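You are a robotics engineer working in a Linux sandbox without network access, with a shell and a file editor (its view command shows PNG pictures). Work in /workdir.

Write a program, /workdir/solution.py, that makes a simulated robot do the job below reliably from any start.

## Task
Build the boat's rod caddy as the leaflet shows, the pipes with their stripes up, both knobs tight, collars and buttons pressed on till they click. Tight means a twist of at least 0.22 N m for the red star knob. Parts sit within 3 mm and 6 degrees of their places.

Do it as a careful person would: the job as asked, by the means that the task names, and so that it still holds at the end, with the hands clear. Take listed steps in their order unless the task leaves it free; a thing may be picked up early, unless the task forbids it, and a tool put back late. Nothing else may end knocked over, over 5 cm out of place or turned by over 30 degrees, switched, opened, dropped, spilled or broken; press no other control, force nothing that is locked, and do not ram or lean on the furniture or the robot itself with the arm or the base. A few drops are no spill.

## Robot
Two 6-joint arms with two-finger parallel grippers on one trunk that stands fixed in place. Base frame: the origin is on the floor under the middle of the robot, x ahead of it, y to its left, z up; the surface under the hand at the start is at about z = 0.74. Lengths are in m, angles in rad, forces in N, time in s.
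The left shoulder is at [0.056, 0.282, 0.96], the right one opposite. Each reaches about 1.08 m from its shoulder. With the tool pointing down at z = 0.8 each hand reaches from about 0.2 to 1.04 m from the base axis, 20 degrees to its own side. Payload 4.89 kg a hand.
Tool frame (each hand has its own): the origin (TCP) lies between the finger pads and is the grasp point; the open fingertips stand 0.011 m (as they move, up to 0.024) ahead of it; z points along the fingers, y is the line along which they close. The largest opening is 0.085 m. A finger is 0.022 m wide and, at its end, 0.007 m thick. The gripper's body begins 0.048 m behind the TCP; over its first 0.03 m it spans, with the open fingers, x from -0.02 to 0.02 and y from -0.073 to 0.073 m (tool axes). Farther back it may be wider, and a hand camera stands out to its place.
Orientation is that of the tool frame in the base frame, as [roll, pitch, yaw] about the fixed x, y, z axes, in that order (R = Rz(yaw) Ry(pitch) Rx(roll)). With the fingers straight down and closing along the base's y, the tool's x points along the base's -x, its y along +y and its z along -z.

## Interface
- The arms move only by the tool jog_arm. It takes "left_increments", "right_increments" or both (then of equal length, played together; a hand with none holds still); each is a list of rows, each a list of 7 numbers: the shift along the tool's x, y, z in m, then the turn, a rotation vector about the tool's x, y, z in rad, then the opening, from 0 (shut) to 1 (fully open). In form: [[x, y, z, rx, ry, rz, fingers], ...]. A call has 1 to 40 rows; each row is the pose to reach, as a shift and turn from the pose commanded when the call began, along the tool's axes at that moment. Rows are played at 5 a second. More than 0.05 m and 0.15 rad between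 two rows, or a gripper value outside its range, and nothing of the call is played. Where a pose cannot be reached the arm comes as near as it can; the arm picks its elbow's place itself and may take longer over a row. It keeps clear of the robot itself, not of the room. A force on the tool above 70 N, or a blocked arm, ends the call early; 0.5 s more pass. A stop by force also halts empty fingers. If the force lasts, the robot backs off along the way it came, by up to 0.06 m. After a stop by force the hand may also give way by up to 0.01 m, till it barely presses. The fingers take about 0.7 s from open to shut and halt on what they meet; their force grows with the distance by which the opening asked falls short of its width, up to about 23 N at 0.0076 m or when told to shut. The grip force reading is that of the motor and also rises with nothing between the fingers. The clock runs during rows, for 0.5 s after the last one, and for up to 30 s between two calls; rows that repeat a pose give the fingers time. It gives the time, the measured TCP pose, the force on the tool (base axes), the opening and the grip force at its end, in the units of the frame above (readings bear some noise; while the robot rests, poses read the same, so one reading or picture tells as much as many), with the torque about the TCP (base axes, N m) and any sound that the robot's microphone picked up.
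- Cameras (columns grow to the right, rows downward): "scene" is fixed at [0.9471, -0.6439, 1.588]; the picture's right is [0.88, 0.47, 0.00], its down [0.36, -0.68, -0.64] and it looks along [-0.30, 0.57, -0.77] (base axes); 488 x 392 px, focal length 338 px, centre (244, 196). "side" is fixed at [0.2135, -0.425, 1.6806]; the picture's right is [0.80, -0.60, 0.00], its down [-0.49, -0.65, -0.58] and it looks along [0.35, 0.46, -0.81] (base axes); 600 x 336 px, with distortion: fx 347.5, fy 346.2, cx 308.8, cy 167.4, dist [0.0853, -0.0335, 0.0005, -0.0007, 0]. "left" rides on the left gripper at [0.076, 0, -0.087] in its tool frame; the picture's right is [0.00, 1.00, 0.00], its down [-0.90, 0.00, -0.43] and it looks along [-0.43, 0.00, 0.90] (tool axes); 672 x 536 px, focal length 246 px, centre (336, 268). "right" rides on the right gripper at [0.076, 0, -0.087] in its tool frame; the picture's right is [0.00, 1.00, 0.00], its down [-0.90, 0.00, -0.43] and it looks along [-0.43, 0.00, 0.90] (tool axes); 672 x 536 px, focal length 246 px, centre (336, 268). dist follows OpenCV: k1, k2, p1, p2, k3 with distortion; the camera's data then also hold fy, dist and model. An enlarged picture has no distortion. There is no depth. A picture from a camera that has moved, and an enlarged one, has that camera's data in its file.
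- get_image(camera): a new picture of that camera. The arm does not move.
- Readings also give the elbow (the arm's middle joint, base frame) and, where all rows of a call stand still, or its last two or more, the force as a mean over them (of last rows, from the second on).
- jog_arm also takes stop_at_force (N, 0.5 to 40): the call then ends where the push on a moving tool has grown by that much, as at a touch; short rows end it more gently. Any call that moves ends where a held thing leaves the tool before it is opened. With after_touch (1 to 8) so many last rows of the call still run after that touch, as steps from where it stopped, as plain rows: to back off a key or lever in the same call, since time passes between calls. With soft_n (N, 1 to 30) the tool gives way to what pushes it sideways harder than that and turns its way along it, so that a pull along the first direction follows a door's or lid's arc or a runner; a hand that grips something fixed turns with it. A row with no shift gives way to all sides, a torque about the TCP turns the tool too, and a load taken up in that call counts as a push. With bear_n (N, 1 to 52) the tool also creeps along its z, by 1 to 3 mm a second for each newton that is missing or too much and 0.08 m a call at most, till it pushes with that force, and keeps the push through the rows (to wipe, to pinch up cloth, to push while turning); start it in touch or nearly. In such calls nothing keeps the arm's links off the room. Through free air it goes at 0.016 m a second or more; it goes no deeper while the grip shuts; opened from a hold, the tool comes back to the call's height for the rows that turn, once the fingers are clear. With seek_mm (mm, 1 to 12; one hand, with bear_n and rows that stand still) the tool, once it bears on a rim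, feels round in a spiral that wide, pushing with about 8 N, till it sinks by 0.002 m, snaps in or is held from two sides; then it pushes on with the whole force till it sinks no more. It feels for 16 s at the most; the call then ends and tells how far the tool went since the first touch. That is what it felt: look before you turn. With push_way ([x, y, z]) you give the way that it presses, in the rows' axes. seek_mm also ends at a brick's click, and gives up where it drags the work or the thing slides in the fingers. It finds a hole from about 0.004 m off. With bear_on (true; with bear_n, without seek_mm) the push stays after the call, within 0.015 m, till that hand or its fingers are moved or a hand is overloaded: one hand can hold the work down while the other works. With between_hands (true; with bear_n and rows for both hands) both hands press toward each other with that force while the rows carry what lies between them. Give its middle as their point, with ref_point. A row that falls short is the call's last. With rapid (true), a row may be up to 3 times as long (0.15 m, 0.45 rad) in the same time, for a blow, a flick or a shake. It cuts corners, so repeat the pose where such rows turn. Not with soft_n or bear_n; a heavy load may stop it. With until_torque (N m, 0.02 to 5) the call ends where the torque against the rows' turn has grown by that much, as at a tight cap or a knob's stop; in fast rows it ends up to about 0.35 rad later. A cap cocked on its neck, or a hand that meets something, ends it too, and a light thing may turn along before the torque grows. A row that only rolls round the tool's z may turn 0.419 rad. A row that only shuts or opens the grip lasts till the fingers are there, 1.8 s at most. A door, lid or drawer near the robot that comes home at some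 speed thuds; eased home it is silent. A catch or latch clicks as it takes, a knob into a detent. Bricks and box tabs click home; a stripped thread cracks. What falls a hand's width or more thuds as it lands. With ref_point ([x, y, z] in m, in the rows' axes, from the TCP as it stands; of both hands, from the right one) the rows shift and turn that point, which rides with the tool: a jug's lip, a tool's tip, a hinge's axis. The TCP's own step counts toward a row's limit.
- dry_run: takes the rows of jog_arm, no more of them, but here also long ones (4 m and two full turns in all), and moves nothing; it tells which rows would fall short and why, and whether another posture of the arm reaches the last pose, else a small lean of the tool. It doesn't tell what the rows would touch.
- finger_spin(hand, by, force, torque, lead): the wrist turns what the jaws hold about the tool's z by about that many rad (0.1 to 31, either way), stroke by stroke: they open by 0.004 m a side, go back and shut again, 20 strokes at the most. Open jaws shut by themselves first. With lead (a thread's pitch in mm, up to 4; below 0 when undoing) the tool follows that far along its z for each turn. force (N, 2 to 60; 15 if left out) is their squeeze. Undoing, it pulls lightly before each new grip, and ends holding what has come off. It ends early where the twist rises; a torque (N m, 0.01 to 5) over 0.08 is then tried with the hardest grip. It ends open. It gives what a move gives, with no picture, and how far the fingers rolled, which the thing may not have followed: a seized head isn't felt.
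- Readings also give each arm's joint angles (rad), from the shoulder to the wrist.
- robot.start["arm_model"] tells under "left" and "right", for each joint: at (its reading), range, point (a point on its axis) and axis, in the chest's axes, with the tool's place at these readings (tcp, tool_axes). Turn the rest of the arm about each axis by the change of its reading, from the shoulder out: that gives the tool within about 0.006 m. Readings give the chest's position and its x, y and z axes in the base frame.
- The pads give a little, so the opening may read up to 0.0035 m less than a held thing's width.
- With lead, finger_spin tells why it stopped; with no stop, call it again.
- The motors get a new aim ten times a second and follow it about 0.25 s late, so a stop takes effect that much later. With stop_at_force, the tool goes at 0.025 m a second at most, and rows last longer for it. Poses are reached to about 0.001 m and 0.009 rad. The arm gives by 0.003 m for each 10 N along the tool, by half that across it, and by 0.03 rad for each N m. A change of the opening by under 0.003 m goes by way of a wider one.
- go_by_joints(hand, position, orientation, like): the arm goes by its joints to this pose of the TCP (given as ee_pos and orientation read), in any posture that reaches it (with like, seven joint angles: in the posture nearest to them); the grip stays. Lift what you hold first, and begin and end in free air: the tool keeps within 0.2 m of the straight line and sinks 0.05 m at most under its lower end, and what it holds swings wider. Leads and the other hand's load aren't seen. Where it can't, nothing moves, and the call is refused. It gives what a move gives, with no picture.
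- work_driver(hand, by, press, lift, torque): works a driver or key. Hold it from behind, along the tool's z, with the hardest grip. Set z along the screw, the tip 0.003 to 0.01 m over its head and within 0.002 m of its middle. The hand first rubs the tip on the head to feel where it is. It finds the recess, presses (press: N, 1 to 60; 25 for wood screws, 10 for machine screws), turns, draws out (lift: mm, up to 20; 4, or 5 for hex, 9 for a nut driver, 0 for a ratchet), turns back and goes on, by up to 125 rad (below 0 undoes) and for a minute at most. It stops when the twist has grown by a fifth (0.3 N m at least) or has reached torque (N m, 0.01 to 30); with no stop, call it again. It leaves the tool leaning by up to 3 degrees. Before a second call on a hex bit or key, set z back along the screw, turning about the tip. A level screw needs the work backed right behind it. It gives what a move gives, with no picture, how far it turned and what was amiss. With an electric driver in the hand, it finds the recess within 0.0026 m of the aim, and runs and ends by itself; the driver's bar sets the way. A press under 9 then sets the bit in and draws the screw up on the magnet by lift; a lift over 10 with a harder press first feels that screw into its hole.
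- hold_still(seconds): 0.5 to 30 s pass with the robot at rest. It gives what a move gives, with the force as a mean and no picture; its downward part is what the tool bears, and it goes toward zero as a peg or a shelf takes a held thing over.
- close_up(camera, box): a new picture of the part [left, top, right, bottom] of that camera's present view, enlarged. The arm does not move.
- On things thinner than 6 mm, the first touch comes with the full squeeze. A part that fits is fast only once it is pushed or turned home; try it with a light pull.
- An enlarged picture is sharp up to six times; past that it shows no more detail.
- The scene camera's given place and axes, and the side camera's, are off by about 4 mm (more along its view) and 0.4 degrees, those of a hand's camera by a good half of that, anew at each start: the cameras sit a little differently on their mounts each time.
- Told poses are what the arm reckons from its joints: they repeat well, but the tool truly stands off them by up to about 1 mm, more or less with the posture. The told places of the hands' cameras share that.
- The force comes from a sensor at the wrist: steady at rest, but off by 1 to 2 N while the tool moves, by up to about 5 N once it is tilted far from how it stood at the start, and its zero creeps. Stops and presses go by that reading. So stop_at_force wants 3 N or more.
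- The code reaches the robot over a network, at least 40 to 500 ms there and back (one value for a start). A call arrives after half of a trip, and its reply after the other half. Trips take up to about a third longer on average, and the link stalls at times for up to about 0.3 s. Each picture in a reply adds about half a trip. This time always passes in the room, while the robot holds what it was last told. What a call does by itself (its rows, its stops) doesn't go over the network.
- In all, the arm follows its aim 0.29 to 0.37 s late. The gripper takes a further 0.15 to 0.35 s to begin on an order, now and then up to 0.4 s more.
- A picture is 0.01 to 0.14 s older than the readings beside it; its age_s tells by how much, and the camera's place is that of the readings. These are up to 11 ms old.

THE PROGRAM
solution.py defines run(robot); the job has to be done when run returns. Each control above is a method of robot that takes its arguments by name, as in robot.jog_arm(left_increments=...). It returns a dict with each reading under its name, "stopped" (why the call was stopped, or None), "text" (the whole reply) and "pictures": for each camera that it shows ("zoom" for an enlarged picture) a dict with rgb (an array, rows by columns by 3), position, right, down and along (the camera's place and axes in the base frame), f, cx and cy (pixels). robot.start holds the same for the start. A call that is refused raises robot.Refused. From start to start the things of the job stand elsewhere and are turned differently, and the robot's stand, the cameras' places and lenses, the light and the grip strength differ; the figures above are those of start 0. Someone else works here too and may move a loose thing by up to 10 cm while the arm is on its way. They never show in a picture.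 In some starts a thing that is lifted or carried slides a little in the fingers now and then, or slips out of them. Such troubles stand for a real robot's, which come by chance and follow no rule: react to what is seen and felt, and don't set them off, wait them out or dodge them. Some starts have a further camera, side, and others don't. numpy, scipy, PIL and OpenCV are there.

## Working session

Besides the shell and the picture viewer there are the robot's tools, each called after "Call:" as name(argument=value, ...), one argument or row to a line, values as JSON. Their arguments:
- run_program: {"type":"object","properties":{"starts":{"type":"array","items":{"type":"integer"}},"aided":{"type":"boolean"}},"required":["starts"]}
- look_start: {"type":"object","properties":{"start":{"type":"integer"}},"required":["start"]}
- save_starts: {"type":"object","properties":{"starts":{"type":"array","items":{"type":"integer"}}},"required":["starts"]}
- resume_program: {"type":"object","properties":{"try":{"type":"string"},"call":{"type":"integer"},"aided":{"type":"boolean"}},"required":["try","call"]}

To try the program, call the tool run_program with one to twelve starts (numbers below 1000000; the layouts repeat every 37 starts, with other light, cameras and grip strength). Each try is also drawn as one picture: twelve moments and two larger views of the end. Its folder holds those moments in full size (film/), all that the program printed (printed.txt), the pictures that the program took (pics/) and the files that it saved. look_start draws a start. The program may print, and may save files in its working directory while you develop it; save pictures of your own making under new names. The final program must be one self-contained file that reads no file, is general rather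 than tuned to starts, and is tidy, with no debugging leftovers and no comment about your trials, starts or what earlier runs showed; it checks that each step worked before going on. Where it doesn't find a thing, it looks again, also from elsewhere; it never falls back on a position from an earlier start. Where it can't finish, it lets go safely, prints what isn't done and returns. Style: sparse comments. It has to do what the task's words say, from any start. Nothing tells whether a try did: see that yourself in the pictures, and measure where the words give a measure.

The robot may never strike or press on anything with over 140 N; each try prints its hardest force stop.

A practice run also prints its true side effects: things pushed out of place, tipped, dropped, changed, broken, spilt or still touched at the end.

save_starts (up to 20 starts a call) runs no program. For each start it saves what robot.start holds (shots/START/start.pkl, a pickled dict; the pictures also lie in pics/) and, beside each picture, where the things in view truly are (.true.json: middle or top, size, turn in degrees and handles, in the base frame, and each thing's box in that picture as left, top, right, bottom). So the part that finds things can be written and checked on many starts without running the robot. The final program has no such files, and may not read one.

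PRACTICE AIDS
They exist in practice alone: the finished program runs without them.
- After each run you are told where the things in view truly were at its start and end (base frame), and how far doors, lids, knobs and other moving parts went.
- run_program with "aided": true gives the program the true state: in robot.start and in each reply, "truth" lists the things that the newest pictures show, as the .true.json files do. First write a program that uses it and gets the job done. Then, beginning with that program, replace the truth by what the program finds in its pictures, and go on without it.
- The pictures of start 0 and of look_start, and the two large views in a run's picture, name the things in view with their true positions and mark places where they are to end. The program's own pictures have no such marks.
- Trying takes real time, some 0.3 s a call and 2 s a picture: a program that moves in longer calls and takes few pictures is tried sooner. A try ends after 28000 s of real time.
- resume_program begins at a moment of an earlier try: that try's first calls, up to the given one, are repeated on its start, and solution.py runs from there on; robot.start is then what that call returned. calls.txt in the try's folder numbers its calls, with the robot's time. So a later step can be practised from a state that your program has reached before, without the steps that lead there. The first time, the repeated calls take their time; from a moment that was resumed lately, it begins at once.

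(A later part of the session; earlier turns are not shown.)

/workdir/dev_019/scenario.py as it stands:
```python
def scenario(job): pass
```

```bash
cd /workdir; cat dev/f_job.py
```

```text
# ---------------------------------------------------------------- the job

# In the base's frame, in mm: where the foot of each part ends, and the height at which it meets its seat.
Slot = namedtuple('Slot', 'kind x y z entry')
STEPS = [[Slot('button', x, y, BASE_TOP, PIN_TOP) for x, y in PINS],
         [Slot('cup', 0, y, BASE_TOP - 12, BASE_TOP) for y in SOCKETS],
         [Slot('post', 0, y, BASE_TOP, STUD_TOP) for y in STUDS],
         [Slot('yoke', 0, 0, YOKE_SEAT, STUD_TOP)],
         [Slot('knob', 0, y, YOKE_TOP, STUD_TOP) for y in STUDS],
         [Slot('sheath', 0, SHEATH_HOLE, YOKE_TOP - 66, YOKE_TOP)],
         [Slot('lure', 0, LURE_HOLE, YOKE_TOP - 61, YOKE_TOP)],
         [Slot('pipe', 0, y, PIPE_FOOT, YOKE_TOP) for y in SOCKETS],
         [Slot('collar', 0, y, PIPE_FOOT + 150, PIPE_FOOT + 165) for y in SOCKETS]]
FAR_BOX, NEAR_BOX, WHOLE_BOX = (84, 0, 588, 402), (126, 85, 546, 420), (0, 0, 672, 536)
SURVEY_Y = {'left': (0.62, 0.38, 0.14), 'right': (-0.38, -0.16, 0.04)}
FEELING = [np.zeros(2)] + [r * np.array([np.cos(a), np.sin(a)]) for r, n in ((0.001, 4), (0.002, 7))
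                           for a in np.arange(n) * 2 * np.pi / n]
THREAD_LEAD = 1.25 * MM
TIGHT, TIGHT_ENOUGH = 0.32, 0.26


def box_for(kind):
    return WHOLE_BOX if kind == 'yoke' else NEAR_BOX


class Bench:
    """What is known of the table, and the ways of looking at it."""

    def __init__(self, robot):
        self.arms = [Arm(robot, 'left'), Arm(robot, 'right')]
        self.things, self.fitted = [], {}
        self.table = self.busy = None

    def the(self, kind):
        return next((thing for thing in self.things if thing.kind == kind), None)

    def loose(self, kind=None):
        return [thing for thing in self.things if thing.kind in GRIPS and kind in (None, thing.kind)
                and thing not in self.fitted.values() and all(thing is not arm.held for arm in self.arms)]

    def lacking(self):
        counts = {kind: count - sum(thing.kind == kind for thing in self.things) for kind, count in COUNTS.items()}
        return {kind: count for kind, count in counts.items() if count > 0}

    def open_slots(self):
        """The empty slots of the first step that is not done."""
        return next((slots for step in STEPS if (slots := [slot for slot in step if slot not in self.fitted])), [])

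    def seat(self, slot):
        return self.the('base').pose @ upright(slot.x * MM, slot.y * MM, slot.z * MM)

    def park(self, arm):
        arm.travel([0.45, 0.58 * arm.side, 1.15, 0, 0, 0], self.things, 1.1)

    def use(self, arm):
        """Takes the other arm out of this one's way."""
        if self.busy is not arm:
            self.park(next(other for other in self.arms if other is not arm))
            self.busy = arm

    def go(self, arm, stance, floor=0.97):
        self.use(arm)
        arm.travel(stance, self.things, floor, low=bool(arm.held) and not self.lacking())

    def overview(self, arm, x=0.7):
        arm.asked, views = WIDEST, []
        for y in sorted(SURVEY_Y[arm.name], key=lambda y: abs(y - arm.pose[1, 3])):
            self.go(arm, [x, y, 1.17, 0, 0.1, 0], 1.1)
            views.append(arm.look(FAR_BOX))
        if arm.table_colour is None:
            points = layers(AREA[65:160:3, 80:300:3].reshape(-1, 2), [TABLE])
            arm.table_colour = np.median(np.vstack(
                [view.sample(view.rgb, view.project(points[view.sees(points, [])])) for view in views]), 0)
            for view in views:
                view.name_colours(arm.table_colour)
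        return views

    def find_boards(self, views):
        self.table, self.things = Census(views, []).table(), []
        for kind in ('base', 'yoke'):
            self.things += best_of(on_table(views, self.table, kind, self.things), 1)
        return self.the('base')

    def survey(self):
        """Finds the base, fits the cameras' mounts on it and finds everything else."""
        if self.things: return #DBG
        seen = []
        for arm in self.arms:
            views = self.overview(arm)
            for x in (0.62, 0.78):
                if not self.the('base') and not self.find_boards(views):
                    views += self.overview(arm, x)
            if not self.the('base') and not self.find_boards(views):
                raise Trouble('the base is not to be seen')
            out = self.the('base').pose[:2, 3] + [0, 0.1 * arm.side] - arm.hub[:2]
            spot = arm.hub[:2] + out * min(1, 0.8 / np.linalg.norm(out))
            for yaw in (-0.5, 0.7, 1.9):
                self.go(arm, [*spot, 1.02, -arm.side * yaw, 0, 0], 1.02)
                views.append(arm.look(FAR_BOX))
            seen.append(views)
        for _ in range(2):
            for arm, mount in zip(self.arms, calibrate(seen, self.things)):
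                arm.mount = mount
            if not self.find_boards(sum(seen, [])):
                raise Trouble('the base is not to be seen')
        say('mounts', *[a.mount * 1e3 for a in self.arms]) #DBG
        if not self.take_stock(sum(seen, []), CLEAR):
            self.look_again([])

    def take_stock(self, views, least, mishap=False):
        """Drops the loose things that the views gainsay and seeks what is lacking. Returns whether all is known."""
        for thing in self.loose():
            if colour_share(views, thing, self.things) is not None:
                if evidence(views, thing, self.things) < LIKELY:
                    say('gone', thing.kind, thing.pose[:3, 3]) #DBG
                    self.things.remove(thing)
        for kind, count in self.lacking().items():
            candidates = [on_table(views, self.table, kind, self.things)]
            if mishap and kind in GRIPS:
                candidates += [(self.in_slot(views, Thing(kind, self.seat(slot)), slot)
                                for slot in self.open_slots() if slot.kind == kind),
                               fallen(views, self.table, kind, self.things)]
            needed = any(slot.kind == kind for slot in self.open_slots())
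            self.things += best_of(itertools.chain(*candidates), count, least if needed else max(least, CLEAR))
        say('lacking', self.lacking()) #DBG
        return not self.lacking()

    def look_again(self, views):
        """Looks over the table, from more and more places, till everything is found."""
        near, far = sorted(self.arms, key=lambda arm: arm is not self.busy)
        for arm, x, least in ((near, 0.72, CLEAR), (far, 0.72, CLEAR), (far, 0.58, LIKELY),
                              (near, 0.58, BORNE_OUT)):
            views = views + self.overview(arm, x)
            if not self.locate_caddy(views, 0.012):
                self.seek_caddy(views)
            if self.take_stock(views, least, mishap=True):
                return

    def move_caddy(self, pose):
        move = pose @ np.linalg.inv(self.the('base').pose)
        for thing in [self.the('base'), *self.fitted.values()]:
            thing.pose = move @ thing.pose

    def locate_caddy(self, views, within=0.005):
        """Fits the base, with all that is on it, to the views."""
        base = self.the('base')
        before = upright(*base.pose[:2, 3], TABLE, heading(base.pose))
        for steps in (grid((0.001, 0.0005), (0.001, 0.0005)),
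                      grid((within, within / 8), (within, within / 8), yaw=(within * 5, within / 1.5))):
            self.move_caddy(before)
            caddy = [base, *self.fitted.values()]
            guides = [Thing(thing.kind, thing.pose) for thing in caddy if thing.kind in ('base', 'yoke', 'cup', 'button')]
            others = guides + [thing for thing in self.things
                               if thing not in caddy or thing.kind not in ('base', 'yoke', 'cup', 'button')]
            search(views, guides, others, before, steps)
            quality = refine(views, guides, others, guides[0].pose, (0.002, 0.002, 0.0005, 0, 0, 0.01))
            if quality > 0.7:
                break
        if quality > 0.45:
            self.move_caddy(guides[0].pose)
        note(views[-1], 'caddy', self, q=quality, d=step_between(before, base.pose) * 1e3) #DBG
        return quality > 0.45

    def seek_caddy(self, views):
        before = self.the('base').pose
        for pose in itertools.islice(Census(views, self.loose()).places('base', standing('base'), self.table), 8):
            self.move_caddy(spun(pose, np.pi * (abs(wrap(heading(pose) - heading(before))) > np.pi / 2)))
            if self.locate_caddy(views, 0.02):
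                return
        self.move_caddy(before)

    def in_slot(self, views, part, slot):
        """Fits a part in or right over its slot. Returns how well the views bear it out, and the part."""
        seat, drop = self.seat(slot), (slot.entry - slot.z) * MM
        seat = spun(seat, nearest_turn(slot.kind, part.pose, seat))
        turn = 0 if like_turns(slot.kind) is ALL_ROUND else 0.01
        for low, high in ((-0.003, 0.003), (0.003, drop + 0.003)):
            part.pose = shifted(seat, UP * (low + high) / 2)
            search(views, [part], self.things, part.pose,
                   grid((0.0005, 0.0005), (0.0005, 0.0005), ((high - low) / 2, 0.0005),
                        yaw=(0.63, 0.07) if slot.kind == 'knob' else None))
            quality = refine(views, [part], self.things, part.pose, (0.0003, 0.0003, 0.002, 0.005, 0.005, turn))
            if quality > CLEAR:
                break
        return quality * min(1, 0.5 + (colour_share(views, part, self.things, 0) or 0)), part


class Job(Bench):
    def __init__(self, robot):
        super().__init__(robot)
        self.troubles = self.surprises = 0
        self.dice = np.random.default_rng(0)

    # ------------------------------------------------------------ planning

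    def place_of(self, slot):
        return Place([spun(self.seat(slot), turn) for turn in like_turns(slot.kind)],
                     (slot.entry - slot.z) * MM, 0 if slot.kind == 'knob' else 0.45)

    def best_plan(self, options, place, things):
        """The cheapest plan whose way is free; after troubles, others get a chance too."""
        for plan in sorted(options, key=lambda plan: plan.cost + max(self.troubles - 1, 0) * self.dice.random())[:6]:
            if has_way(plan, place, things):
                return plan
        return None

    def choose(self, slots):
        """A part, a slot and a plan to fill it, such that the other parts of the kind fit the other slots best."""
        parts = self.loose(slots[0].kind)
        if not parts:
            raise Trouble(f'no {slots[0].kind} is to be seen')
        options = {pair: [] for pair in itertools.product(parts, slots)}
        for part, arm in itertools.product(filter(stands, parts), self.arms):
            picks = pickups(arm, part, self.things)
            for slot in slots:
                options[part, slot] += plans(arm, part, picks, self.place_of(slot), self.things)

        def cost(pair):
            if apart(pair[0].pose, self.seat(pair[1])) < 0.01:
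                return -8
            return min([plan.cost + 0.3 * (plan.arm is not self.busy) for plan in options[pair]] + [8])

        pairs = min((list(zip(parts, order)) for order in itertools.permutations(slots)),
                    key=lambda pairs: sum(map(cost, pairs)))
        for part, slot in sorted(pairs, key=cost):
            if not stands(part) or footing(part)[2, 3] > TABLE + 0.005:
                return part, slot, self.best_plan(options[part, slot], self.place_of(slot), self.things)
        for part, slot in sorted(pairs, key=cost):
            if plan := self.best_plan(options[part, slot], self.place_of(slot), self.things):
                return part, slot, plan
        return *min(pairs, key=cost), None

    def free_places(self, part, rest, near):
        """Places at roomy spots on the table, the nearest first, for a part that is to rest in the given way."""
        radius = np.hypot(*apply(rest, part.shape.points)[:, :2].T).max()
        spots = AREA[::8, ::8][self.table[::8, ::8] > radius + 0.04]
        balls = np.c_[spots, np.tile([TABLE + 0.005, radius], (len(spots), 1))]
        room = clearance(balls[:, None], [thing for thing in self.things if thing is not part])[:, :-1].min(1)
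        spots, room = spots[room > 0.025], room[room > 0.025]
        cost = np.linalg.norm(spots - near, axis=1) + 5 * (ROOMY - room) + np.maximum(spots[:, 0] - 0.75, 0)
        while cost.min(initial=np.inf) < np.inf:
            spot = spots[np.argmin(cost)]
            cost[np.linalg.norm(spots - spot, axis=1) < 0.06] = np.inf
            for yaws in [ALL_ROUND] if rest[2, 2] > 0.7 else ALL_ROUND[::3, None]:
                yield Place([upright(*spot, 0, yaw) @ rest for yaw in yaws], 0, 1.15)

    def moves(self, part, rest, near, things):
        """Plans that set a part down on the table, the nearest first."""
        picks = [(arm, pickups(arm, part, things, any_way=True)) for arm in self.arms]
        count = (25 if rest[2, 2] > 0.7 else 100) * any(some for _, some in picks)
        for place in itertools.islice(self.free_places(part, rest, near), count):
            options = [plan for arm, some in picks for plan in plans(arm, part, some, place, things)]
            if plan := self.best_plan(options, place, things):
                yield plan

    def is_handy(self, part, slot, things):
        """Whether a part that stands can be fitted from where it is, or one that lies can be stood up."""
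        if not stands(part):
            return any(self.moves(part, resting(part.kind, 0), footing(part)[:2, 3], things))
        return any(plans(arm, part, pickups(arm, part, things), self.place_of(slot), things) for arm in self.arms)

    def ways_out(self, part, slot):
        """Plans that stand a part up or bring it to where it is handier, then such as move aside what is near."""
        seat, here, on_foot = self.seat(slot), footing(part), resting(part.kind, 0)

        def after(plan):
            moved = Thing(part.kind, plan.goal)
            return moved, slot, [moved if thing is part else thing for thing in self.things]

        def distance(pose):
            return min(apart(pose, here), apart(pose, seat))

        if stands(part):
            yield from (plan for plan in self.moves(part, on_foot, seat[:2, 3], self.things)
                        if self.is_handy(*after(plan)))
        else:
            on_side = present_rest(part) if lies(part) else resting(part.kind, LYING[part.kind])
            if lies(part):
                yield from self.moves(part, on_foot, here[:2, 3], self.things)
            yield from (plan for plan in self.moves(part, on_side, here[:2, 3], self.things)
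                        if self.is_handy(*after(plan)))
        for other in sorted(self.loose(), key=lambda other: distance(other.pose)):
            if other is not part and other.kind != 'yoke' and distance(other.pose) < 0.15:
                yield from (plan for plan in self.moves(other, present_rest(other), other.pose[:2, 3], self.things)
< truncated lines 287-302 >
...e, 0.03), self.busy.ceiling(stance)))

    def wary_look(self, arm, box):
        view = arm.look(box)
        if self.surprises < 2 and changed(view, self.things, self.loose(), self.table):
            note(view, 'changed', self) #DBG
            raise Surprise('something has been moved')
        return view

    def pick(self, plan):
        """Takes up a part. Returns False, with the hand still empty, if it turns out to rest in another way."""
        arm, part, hold = plan.arm, plan.part, plan.hold
        self.use(arm)
        arm.asked = arm.gape = hold.gape
        low = self.clear_of(part, stance_of(spun(part.pose, hold.turn) @ hold.tool), 0.03)
        rise = min(ABOVE_ALL - low[2], arm.ceiling(low))
        self.go(arm, raised(low, max(rise, 0)))
        if rise > 0:
            self.wary_look(arm, WHOLE_BOX)
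            if not arm.creep(poses_of(low)[0]):
                raise Trouble(f'the hand met something over the {part.kind}')
        view = self.wary_look(arm, box_for(part.kind))
        before = part.pose #DBG
        if part.kind not in ('post', 'yoke') and (turned := rests_otherwise(view, part, self.things)):
            say('TROUBLE other way up', part.kind) #DBG
            part.pose = turned.pose
            return False
        quality = track([view], part, self.things)
        note(view, 'above', self, q=quality, d=step_between(before, part.pose) * 1e3) #DBG
        if quality < BORNE_OUT:
            self.things.remove(part)
            raise Trouble(f'the {part.kind} is no longer there')
        part.pose = arm.origin = spun(part.pose, hold.turn)
        tool = part.pose @ hold.tool
        arm.settle(shifted(tool, UP * (low[2] - tool[2, 3])), MM, 2)
        if not arm.creep(tool):
            raise Trouble(f'the fingers met something on the way to the {part.kind}')
        arm.fingers(0)
        say('   gripped', arm.opening, arm.read('grasp_force'), step_between(tool, arm.pose) * 1e3) #DBG
        if abs(arm.opening - hold.width) > (0.0045 if stands(part) else 0.008):
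            raise Trouble(f'the {part.kind} is not well in the fingers')
        arm.held, arm.width, self.surprises = part, arm.opening, 0
        arm.in_hand = np.linalg.inv(nudged(hold.tool, step_between(tool, arm.pose) * [1, 0, 1, 0, 1, 0]))
        if not arm.play([shifted(arm.aim, UP * rise) for rise in (0.002, 0.005, 0.009, 0.013)], stop_at_force=15):
            self.release(arm)
            raise Trouble(f'the {part.kind} is stuck')
        return True

    def release(self, arm):
        """Lets go and rises clear."""
        part, arm.held = arm.held, None
        arm.fingers(arm.gape if part.kind == 'yoke' else max(arm.gape - 0.004, arm.width + 0.008))
        arm.aim = arm.pose
        above = poses_of(self.clear_of(part, stance_of(arm.pose), 0.025))[0]
        arm.play([shifted(arm.aim, UP * 0.003)] + arm.line(above, 0.015)[1:] + [above])

    def lower(self, arm, to, force, slow_at=()):
        """Lowers the held part till its foot is at a height or it meets something, slowly near the given heights."""
        foot = (arm.aim @ arm.in_hand)[2, 3]
        heights = [foot]
        while heights[-1] > to:
            slow = any(-0.003 < heights[-1] - height < 0.007 for height in (to + 0.002, *slow_at))
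            heights.append(max(heights[-1] - (0.001 if slow else 0.005), to))
        arm.play([shifted(arm.aim, UP * (height - foot)) for height in heights[1:] + heights[-1:]], stop_at_force=force)
        say('   lowered', round((arm.held.pose[2, 3] - to) * 1e3, 1), arm.read('wrist_force'), arm.read('moment'), bool(arm.reading['stopped']), arm.clicked) #DBG

    def set_down(self, arm, goal):
        part = arm.held
        self.go(arm, raised(stance_of(goal @ np.linalg.inv(arm.in_hand)), HOVER + 0.006), 0)
        self.see_held(arm, arm.look(box_for(part.kind)))
        arm.settle(shifted(goal, UP * 0.008) @ np.linalg.inv(arm.in_hand), MM, 1)
        self.lower(arm, goal[2, 3] - 0.005, 3)
        self.release(arm)
        part.pose = goal

    def see_held(self, arm, view):
        """Fits how the part lies in the fingers: as it was taken, unless the picture shows that it has slid."""
        part = arm.held
        before = arm.pose @ arm.in_hand
        pivot = upright(*arm.pose[:3, 3], heading(arm.pose))
        turn = 0 if like_turns(part.kind) is ALL_ROUND else 0.02
        near, best = grid((0.002, 0.0004), (0.0008, 0.0004)), (0, before)
        for steps, tilt in ((near, 0), (near, 0.02), (grid((0.01, 0.0005), z=(0.018, 0.001), pitch=(0.21, 0.03)), 0.02)):
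            part.pose = before
            search([view], [part], self.things, pivot, steps)
            quality = refine([view], [part], self.things, pivot, (0.002, 0.0006, 0.0005, tilt / 2, tilt, turn))
            say('      stage', quality) #DBG
            if quality > max(best[0] + 0.1, BORNE_OUT):
                best = quality, part.pose
            if best[0] > 0.75:
                break
        part.pose = best[1]
        arm.in_hand = np.linalg.inv(arm.pose) @ part.pose
        note(view, 'held', self, q=best[0], d=step_between(pivot, part.pose @ np.linalg.inv(before) @ pivot) * 1e3) #DBG

    def aim_for(self, arm, slot):
        """Looks at the held part and its slot. Returns the pose in which it is to end."""
        view = arm.look(box_for(slot.kind))
        if not self.locate_caddy([view]):
            raise Trouble('the caddy is not where it was')
        self.see_held(arm, view)
        seat = self.seat(slot)
        if slot.kind == 'collar':
            pipe = next(part for other, part in self.fitted.items() if other.kind == 'pipe' and other.y == slot.y)
            refine([view], [pipe], self.things, pipe.pose, (0.0003, 0.0003, 0, 0.005, 0.005, 0))
            seat = shifted(seat, (apply(pipe.pose, UP * pipe.shape.height) - seat[:3, 3]) * [1, 1, 0])
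        return spun(seat, heading(arm.held.pose) - heading(seat) if slot.kind == 'knob'
                    else nearest_turn(slot.kind, arm.held.pose, seat))

    def insert(self, arm, slot):
        """Brings the held part into its slot, feeling about where it meets a rim."""
        part, drop = arm.held, (slot.entry - slot.z) * MM
        seat = self.aim_for(arm, slot)
        rims = [seat[2, 3] + drop] + [seat[2, 3] + 0.0235] * (slot.kind == 'pipe')
        slack = {'button': 0.006, 'collar': 0.008, 'knob': drop + 0.002}.get(slot.kind, 0.003)
        height = drop + 0.004
        for attempt, offset in enumerate(FEELING):
            goal = shifted(seat, [*offset, height])
            if height < drop - 0.02:
                # Already in the upper hole: swing the foot about it.
                swing = np.r_[0, 0, 0, offset[1], -offset[0], 0] / (drop - height)
                goal = move_about(frame(seat[:3, 3] + UP * (drop - 0.006)), swing) @ shifted(seat, UP * height)
            arm.settle(goal @ np.linalg.inv(arm.in_hand))
            say('   settled', step_between(goal, part.pose) * 1e3) #DBG
            self.lower(arm, seat[2, 3] - 0.002, 5 if slot.kind == 'knob' else 11, rims)
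            height = part.pose[2, 3] - seat[2, 3]
            if height < slack:
                return
            height += 0.003
            if attempt in (0, 4):
                arm.play([shifted(arm.aim, UP * 0.003)] * 2)
                seat = self.aim_for(arm, slot)
        raise Trouble(f'the {slot.kind} does not go in')

    def press(self, arm, depth, force):
        arm.play([shifted(arm.aim, -UP * down) for down in np.arange(0.0007, depth, 0.0007)], stop_at_force=force)
        say('   pressed', arm.pose[2, 3] * 1e3, arm.read('wrist_force'), arm.clicked) #DBG

    def press_home(self, arm, part):
        """Presses on a part's top with the fingertips."""
        arm.asked = opening = 0.045 if part.kind == 'collar' else 0.004
        top = apply(part.pose, UP * part.shape.height)
        tools = poses_of([[*top[:2], top[2] + fingertip(opening) + 0.006, yaw, 0, 0] for yaw in ALL_ROUND])
        costs = awkwardness(arm, tools, 0.02, [thing for thing in self.things if thing is not part], opening)
        if costs.min() < np.inf:
            tool = tools[np.argmin(costs + 0.1 * abs(wrap(ALL_ROUND - heading(arm.pose))))]
            self.go(arm, raised(stance_of(tool), 0.014), 0)
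            arm.settle(tool, MM / 2, 2)
            self.press(arm, 0.027, 40)
            arm.aim = arm.pose
            arm.play(arm.line(poses_of(self.clear_of(part, stance_of(tool), 0.025))[0], 0.015))

    def tighten(self, arm, zero):
        """Turns on in small steps till the wrist bears the twist. Returns the greatest twist that it felt."""
        twist = 0
        for _ in range(20):
            arm.turn(0.1, 0.06)
            twist = max(twist, arm.read('moment')[2] - zero)
            say('   tighten', arm.roll, zero, arm.read('moment'), arm.read('wrist_force'), arm.opening) #DBG
            if twist > TIGHT:
                arm.turn(0.1, 0.06)
                break
        return twist

    def screw(self, arm, slot):
        """Runs the held knob down its stud with a light grip and tightens it. Returns whether it is tight."""
        knob, lobe, tight = arm.held, np.pi / 5, False
        left, arm.held = knob.pose[2, 3] - self.seat(slot)[2, 3], None
        for _ in range(16):
            first = arm.roll
            free = arm.turn(2.9 - first, until_torque=0.12)
            say('   stroke', round(arm.roll - first, 2), arm.pose[:3, 3] * 1e3, arm.read('wrist_force'), arm.read('moment'), arm.opening, free) #DBG
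            sunk = np.clip((arm.roll - first) / (2 * np.pi) * THREAD_LEAD, 0, max(left, 0))
            left -= sunk
            arm.fingers(arm.width + 0.009)
            arm.turn(-((arm.roll + 2.9) // lobe) * lobe)
            arm.play([shifted(arm.aim, -UP * sunk)])
            zero = arm.read('moment')[2]
            arm.fingers(arm.width - 0.003 if free else 0)
            if tight := not free and self.tighten(arm, zero) > TIGHT_ENOUGH:
                break
        arm.held = knob
        return tight

    def is_seated(self, views, part, slot):
        quality, _ = self.in_slot(views, part, slot)
        error = part.pose[:3, 3] - self.seat(slot)[:3, 3]
        note(views[-1], 'seated', self, q=quality, d=error * 1e3) #DBG
        return quality > 0.4 and np.hypot(*error[:2]) < 0.0025 and abs(error[2]) < 0.004

    def fit(self, slot, plan):
        arm, part = plan.arm, plan.part
        say(f'== {slot.kind} {slot.y} {arm.name} cost {plan.cost:.2f}', stance_of(spun(part.pose, plan.hold.turn) @ plan.hold.tool), stance_of(plan.goal @ plan.hold.tool)[3:]) #DBG
        if not self.pick(plan):
            return
        self.go(arm, raised(stance_of(plan.goal @ np.linalg.inv(arm.in_hand)), self.place_of(slot).drop + HOVER), 0)
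        arm.clicked, clicks = False, slot.kind in ('button', 'collar')
        self.insert(arm, slot)
        if clicks and not arm.clicked:
            self.press(arm, 0.012, 20 if slot.kind == 'button' else 12)
        fast = slot.kind != 'knob' or self.screw(arm, slot)
        self.release(arm)
        for _ in range(2):
            if clicks and not arm.clicked:
                self.press_home(arm, part)
        view = arm.look(box_for(slot.kind))
        self.locate_caddy([view])
        seated = self.is_seated([view], part, slot)
        say('   RESULT', arm.clicked if clicks else fast, seated) #DBG
        if not (arm.clicked if clicks else fast and seated):
            raise Trouble(f'the {slot.kind} is not home')
        part.pose = spun(self.seat(slot), heading(part.pose) - heading(self.seat(slot)))
        self.fitted[slot], self.troubles = part, 0

    def empty_hand(self):
        """Puts back what the working hand holds, and raises it."""
        arm = self.busy
        arm.aim = arm.pose
        if arm.held:
            try:
                if not arm.creep(shifted(arm.aim, UP * min(0.03, arm.ceiling(stance_of(arm.pose)))), 15):
                    raise Trouble(f'the {arm.held.kind} is stuck')
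                self.set_down(arm, arm.origin)
            except Trouble:
                if arm.held:
                    arm.aim = arm.pose
                    self.lower(arm, TABLE - 0.005, 3)
                    self.release(arm)
        elif arm.gape:
            arm.fingers(min(arm.opening + 0.012, max(arm.gape, arm.opening)))
        arm.aim = arm.pose
        arm.play(arm.line(shifted(arm.aim, UP * min(0.08, arm.ceiling(stance_of(arm.pose))))))

    def build(self):
        self.survey()
        scenario(self) #DBG
        mishap = False
        for _ in range(70):
            if not self.open_slots():
                return
            try:
                if mishap:
                    self.empty_hand()
                    self.look_again([self.busy.look(WHOLE_BOX)])
                    mishap = False
                checkpoint(self) #DBG
                part, slot, plan = self.choose(self.open_slots())
                if plan:
                    self.fit(slot, plan)
                else:
                    self.make_way(part, slot)
            except Surprise:
                say('TROUBLE moved') #DBG
                self.surprises, mishap = self.surprises + 1, True
            except Trouble as trouble:
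                say('TROUBLE', trouble) #DBG
                self.troubles, mishap = self.troubles + 1, True
                if self.troubles > 6:
                    raise

    def inspect(self):
        """Looks the caddy over. Returns the slots whose parts are not there."""
        arm, views = self.busy, []
        arm.asked, (x, y, _) = WIDEST, self.the('base').pose[:3, 3]
        for aside in (0.1, -0.1):
            self.go(arm, [x - 0.14, y + aside * arm.side, 1.05, 0, 0.1, 0], 1.05)
            views.append(arm.look(FAR_BOX))
        self.locate_caddy(views, 0.012)
        shares = {slot: colour_share(views, part, self.things) for slot, part in self.fitted.items()}
        say('inspect', [(s.kind, v and round(v, 2)) for s, v in shares.items()]) #DBG
        return [slot for slot, share in shares.items() if share is not None and share < 0.25]

    def finish(self):
        """Lets go, looks the work over, takes the hands away and tells what is not done."""
        undone = [slot for step in STEPS for slot in step if slot not in self.fitted]
        try:
            if undone and self.busy:
                self.empty_hand()
            if self.fitted:
                undone += self.inspect()
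            if self.busy:
                self.park(self.busy)
        except Trouble as trouble:
            print('While clearing away:', trouble)
        if undone:
            print('Not done:', ', '.join(f'{slot.kind} at {slot.y:+g} mm' for slot in undone))


def run(robot):
    robot = Traced(robot) #DBG
    job = Job(robot)
    job = restore(job, robot) #DBG
    try:
        job.build()
    except Trouble as trouble:
        print('Stopped:', trouble)
    finally: #DBG
        dump() #DBG
    job.finish()
    dump() #DBG
```

```bash
cd /workdir; sed -n 285,304p dev/f_job.py; cat dev/scenario.py; cat dev/z_dbg.py; cat dev/build.py; cat dev/stat.py dev/ev.py
```

```text
            if other is not part and other.kind != 'yoke' and distance(other.pose) < 0.15:
                yield from (plan for plan in self.moves(other, present_rest(other), other.pose[:2, 3], self.things)
                            if distance(plan.goal) > 0.17)

    def make_way(self, part, slot):
        plan = next(self.ways_out(part, slot), None)
        if plan is None:
            raise Trouble(f'the {part.kind} can not be reached')
        say('relocate', plan.part.kind, round(plan.part.pose[2, 2], 1), round(plan.goal[2, 2], 1), plan.part.pose[:2, 3], plan.goal[:2, 3], plan.arm.name, plan.cost) #DBG
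        if self.pick(plan):
            self.set_down(plan.arm, plan.goal)

    # ------------------------------------------------------------ handling

    def clear_of(self, part, stance, by):
        """The stance raised till the fingertips are well above the part, as far as the arm reaches."""
        rise = part.points()[:, 2].max() + by + 0.027 - stance[2]
        return raised(stance, min(max(rise, 0.03), self.busy.ceiling(stance)))

    def wary_look(self, arm, box):
def scenario(job):
    """debug only: lets go of parts during carries, and carries on after parts that can't be recovered"""
    rng = np.random.default_rng(int(abs(job.things[4].pose[0, 3]) * 1e5))
    play, dropped = Arm.play, set()
    def dropping(arm, poses, **options):
        part = arm.held
        if part and not options and len(poses) > 9 and part.kind != 'yoke' and id(part) not in dropped:
            dropped.add(id(part)); _KEEP.append(part)
            if rng.random() < {'button': .35, 'cup': .35, 'post': .5, 'knob': .5, 'sheath': .7, 'lure': .7, 'pipe': .35, 'collar': .35}[part.kind] and job.troubles == 0:
                k = int(rng.integers(len(poses) // 3, len(poses) - 2))
                rows = [[*step_between(arm.aim, p).tolist(), 0.0 if i < k - 1 else min(arm.width + 0.012, WIDEST) / WIDEST] for i, p in enumerate(poses[:min(k + 3, 40)])]
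                if all(np.linalg.norm(r[3:6]) < 3 for r in rows):
                    arm.reading = arm.robot.jog_arm(**{f'{arm.name}_increments': rows}); arm.aim = arm.pose; arm.held = None
                    say('DROP', part.kind, (poses[k] @ arm.in_hand)[:3, 3], 'base', job.the('base').pose[:2, 3])
                    arm.fingers(0)
                    raise Trouble('dropped')
        return play(arm, poses, **options)
    Arm.play = dropping
    choose = job.choose
    def giving_up(slots):
        if job.troubles >= 3:
            say('GIVEUP', slots[0].kind)
            if slots[0].kind in ('post', 'yoke'): dump(); raise SystemExit
            kind = slots[0].kind; good = [t for t in job.loose(kind) if stands(t) and t.pose[2, 3] < TABLE + .003 and apart(t.pose, job.the('base').pose) > .11]
            for slot in slots[min(len(good), len(slots) - 1):]:
                next(step for step in STEPS if slot in step).remove(slot)
                if kind == 'pipe': STEPS[-1][:] = [s for s in STEPS[-1] if s.y != slot.y]
            bad = [t for t in job.loose(kind) if t not in good]
            for t in bad: SHAPES['x' + kind] = SHAPES[kind]; t.kind = 'x' + kind
            COUNTS[kind] = sum(t.kind == kind for t in job.things)
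            if kind == 'pipe':
                for t in job.loose('collar')[len(STEPS[-1]):]: SHAPES['xcollar'] = SHAPES['collar']; t.kind = 'xcollar'; COUNTS['collar'] -= 1
            job.troubles = 0
            raise Surprise('gave up')
        return choose(slots)
    job.choose = giving_up
_KEEP = []


import pickle, time as _time
np.set_printoptions(precision=2, suppress=True, linewidth=200)
_LOG, _TXT, _ROBOT = [], [], [None]
def DEBUG(found, tried):
    say('   best_of', len(tried), [(t.kind, round(q, 2), np.round(footing(t)[:3, 3], 3).tolist(), round(t.pose[2, 2], 1)) for q, t in found], 'next', np.array(sorted([q for q, t in tried], reverse=True)[len(found):len(found) + 2]))
def DEBUG2(t, s): say('   support', t.kind, round(t.pose[2, 2], 1), np.array(s))
def say(*a):
    line = f"#{_ROBOT[0].n} " + ' '.join(str(np.round(x, 4)) if isinstance(x, float) else str(x) for x in a)
    _TXT.append(line)
    open('log.txt', 'a').write(line + '\n')
def note(view, tag, job, **k):
    _LOG.append(dict(n=view.n, tag=tag, cam=view.camera, f=view.f, centre=view.centre, tool=view.tool, opening=job.busy.opening,
                     things=[(t.kind, t.pose.copy()) for t in job.things], held=job.things.index(job.busy.held) if job.busy.held in job.things else None))
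    say('   ' + tag, *[f'{a}={np.round(b, 2)}' for a, b in k.items()])
def checkpoint(job):
    st = dict(things=[(t.kind, t.pose) for t in job.things], fitted={tuple(s): job.things.index(t) for s, t in job.fitted.items()},
              table=job.table, busy=job.arms.index(job.busy), arms=[(a.aim, a.asked, a.mount, a.table_colour) for a in job.arms])
    pickle.dump(st, open(f'state_{_ROBOT[0].n}.pkl', 'wb')); say('checkpoint', 't', job.busy.reading['t'])
def restore(job, robot):
    _ROBOT[0] = robot
    if RESUME:
        import base64, zlib
        st = pickle.loads(zlib.decompress(base64.b64decode(RESUME)))
        job.things = [Thing(*t) for t in st['things']]; job.fitted = {next(s for step in STEPS for s in step if (s.kind, s.y) == (k[0], k[2])): job.things[i] for k, i in st['fitted'].items()}
        job.table = st['table'].astype(np.float32); job.busy = job.arms[st['busy']]
        for a, v in zip(job.arms, st['arms']): a.aim, a.asked, a.mount, a.table_colour = v
    return job
def dump():
    pickle.dump(_LOG, open('notes.pkl', 'wb'))
class Traced:
    def __init__(self, robot): self.r, self.start, self.n = robot, robot.start, RESUME_AT
    def __getattr__(self, name):
        if name == 'Refused': return self.r.Refused
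        def call(**k):
            r = getattr(self.r, name)(**k); self.n += 1
            h = 'left' if 'left_increments' in k or k.get('camera', k.get('hand')) == 'left' else 'right'
            rows = k.get(h + '_increments'); o = {a: b for a, b in k.items() if 'increments' not in a and a != 'box'}
            line = f"{self.n} t{r.get('t')} {name} {h[0]} {o or ''}"
            if rows:
                line += f" n{len(rows)} {np.round(np.array(rows[-1]) * [1e3, 1e3, 1e3, 1, 1, 1, 85], 2)} -> {np.round(np.array(r[h + '_ee_pos']) * 1e3, 1)} F{r[h + '_wrist_force']} M{r[h + '_moment']} w{r[h + '_grip_width']} g{r[h + '_grasp_force']}"
            line += ' '.join([''] + [l for l in r['text'].split('\n') if l.startswith('heard')] + [str(r['stopped'] or '')[:110]])
            open('trace.txt', 'a').write(line + '\n')
            return r
        return call
"""python3 dev/build.py [final | runs/X CALL]"""
import sys,glob,pickle,base64,zlib,re
s=''.join(open(f).read() for f in sorted(glob.glob('/workdir/dev/[a-h]_*.py')))
if sys.argv[1:]==['final']:
    s=''.join(l for l in s.splitlines(True) if '#DBG' not in l)
else:
    r=None
    if len(sys.argv)>2:
        st=pickle.load(open(f'{sys.argv[1]}/state_{sys.argv[2]}.pkl','rb')); st['table']=st['table'].astype('float16'); r=base64.b64encode(zlib.compress(pickle.dumps(st))).decode()
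    s+=open('/workdir/dev/z_dbg.py').read()+open('/workdir/dev/scenario.py').read()+f'RESUME = {r!r}\nRESUME_AT = {sys.argv[2] if r else 0}\n'
open('/workdir/solution.py','w').write(s); compile(s,'s','exec')
"""python3 dev/stat.py RUNPREFIX: one line per start: attempts per part (. = first go), flags"""
import sys,glob,re,os
for d in sorted(glob.glob(f'/workdir/runs/{sys.argv[1]}_*'),key=lambda d:int(d.split('start')[1])):
    L=open(d+'/log.txt').read().split('\n'); out=[]; ev=[]; k=None
    for l in L:
        if ' == ' in l: k=l.split()[2]; n=0
        if 'lowered' in l and k: n+=1
        if 'RESULT' in l:
            bad='False' in l
            if n>1 or bad: out.append(f"{k}{l.split()[0]}x{n}"+('!'+l.split('RESULT')[1].replace('alse','').replace('rue','').replace(' ','') if bad else ''))
            k=None
        if 'TROUBLE' in l or 'relocate' in l or ' found ' in l: ev.append(re.sub(r'\s+',' ',l.replace('TROUBLE ',''))[:75]); k=None
    T=open(d+'/trace.txt').read(); F=[max(abs(float(x)) for x in m.split(',')) for m in re.findall(r'F\[([^\]]*)\]',T)]
    print(os.path.basename(d),'fits',sum('RESULT' in l for l in L),'snaps',T.count('snap'),'thud',T.count('thud'),'maxF',max(F),' '.join(out)); [print('     ',e) for e in ev]
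    p=open(d+'/printed.txt').read().strip()
    if 'Not' in p or 'Error' in p: print('     PRINTED',p[-400:])
"""python3 dev/ev.py RUNPREFIX: events per drop"""
import sys,glob,re,os
for d in sorted(glob.glob(f'/workdir/runs/{sys.argv[1]}_*'),key=lambda d:int(d.split('start')[1])):
    print(os.path.basename(d),end=''); on=False; last=None
    for l in open(d+'/log.txt'):
        l=l.replace('np.float64','').strip(); n=l.split()[0]; o=None
        if 'DROP' in l:
            v=[float(x) for x in re.findall(r'-?\d+\.\d*',l)]; k=l.split()[2]; on=True
            print(f"\n  {n} {k} @({v[0]-v[3]:.2f},{v[1]-v[4]:.2f},h{v[2]-.74:.2f}):",end=''); b=v[3:5]; last=None; continue
        if 'best_of' in l and on:
            m=re.findall(r"\('(\w+)', \(?([0-9.]+)\)?, \[([-0-9.]+), ([-0-9.]+), ([-0-9.]+)\], \(?([-0-9.]+)",l)
            o=' '.join(f"[{x[0]} q{x[1]} {float(x[2])-b[0]:.2f},{float(x[3])-b[1]:.2f},{float(x[4])-.74:.2f} u{x[5]}]" for x in m) or '?'
        elif 'TROUBLE' in l and 'dropped' not in l and 'moved' not in l: o=n+'!'+l.split('TROUBLE ')[1].replace('the ','')
        elif 'relocate' in l and on: o='R'+l.split()[2][:2]
        elif 'GIVEUP' in l: o='GIVEUP'; 
        elif 'RESULT' in l and on and 'False' not in l: o='OK'; on=False
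        if o and o!=last: print(' '+o,end='')
        if o and o!='?': last=o
        elif o: last=o
    print()
```

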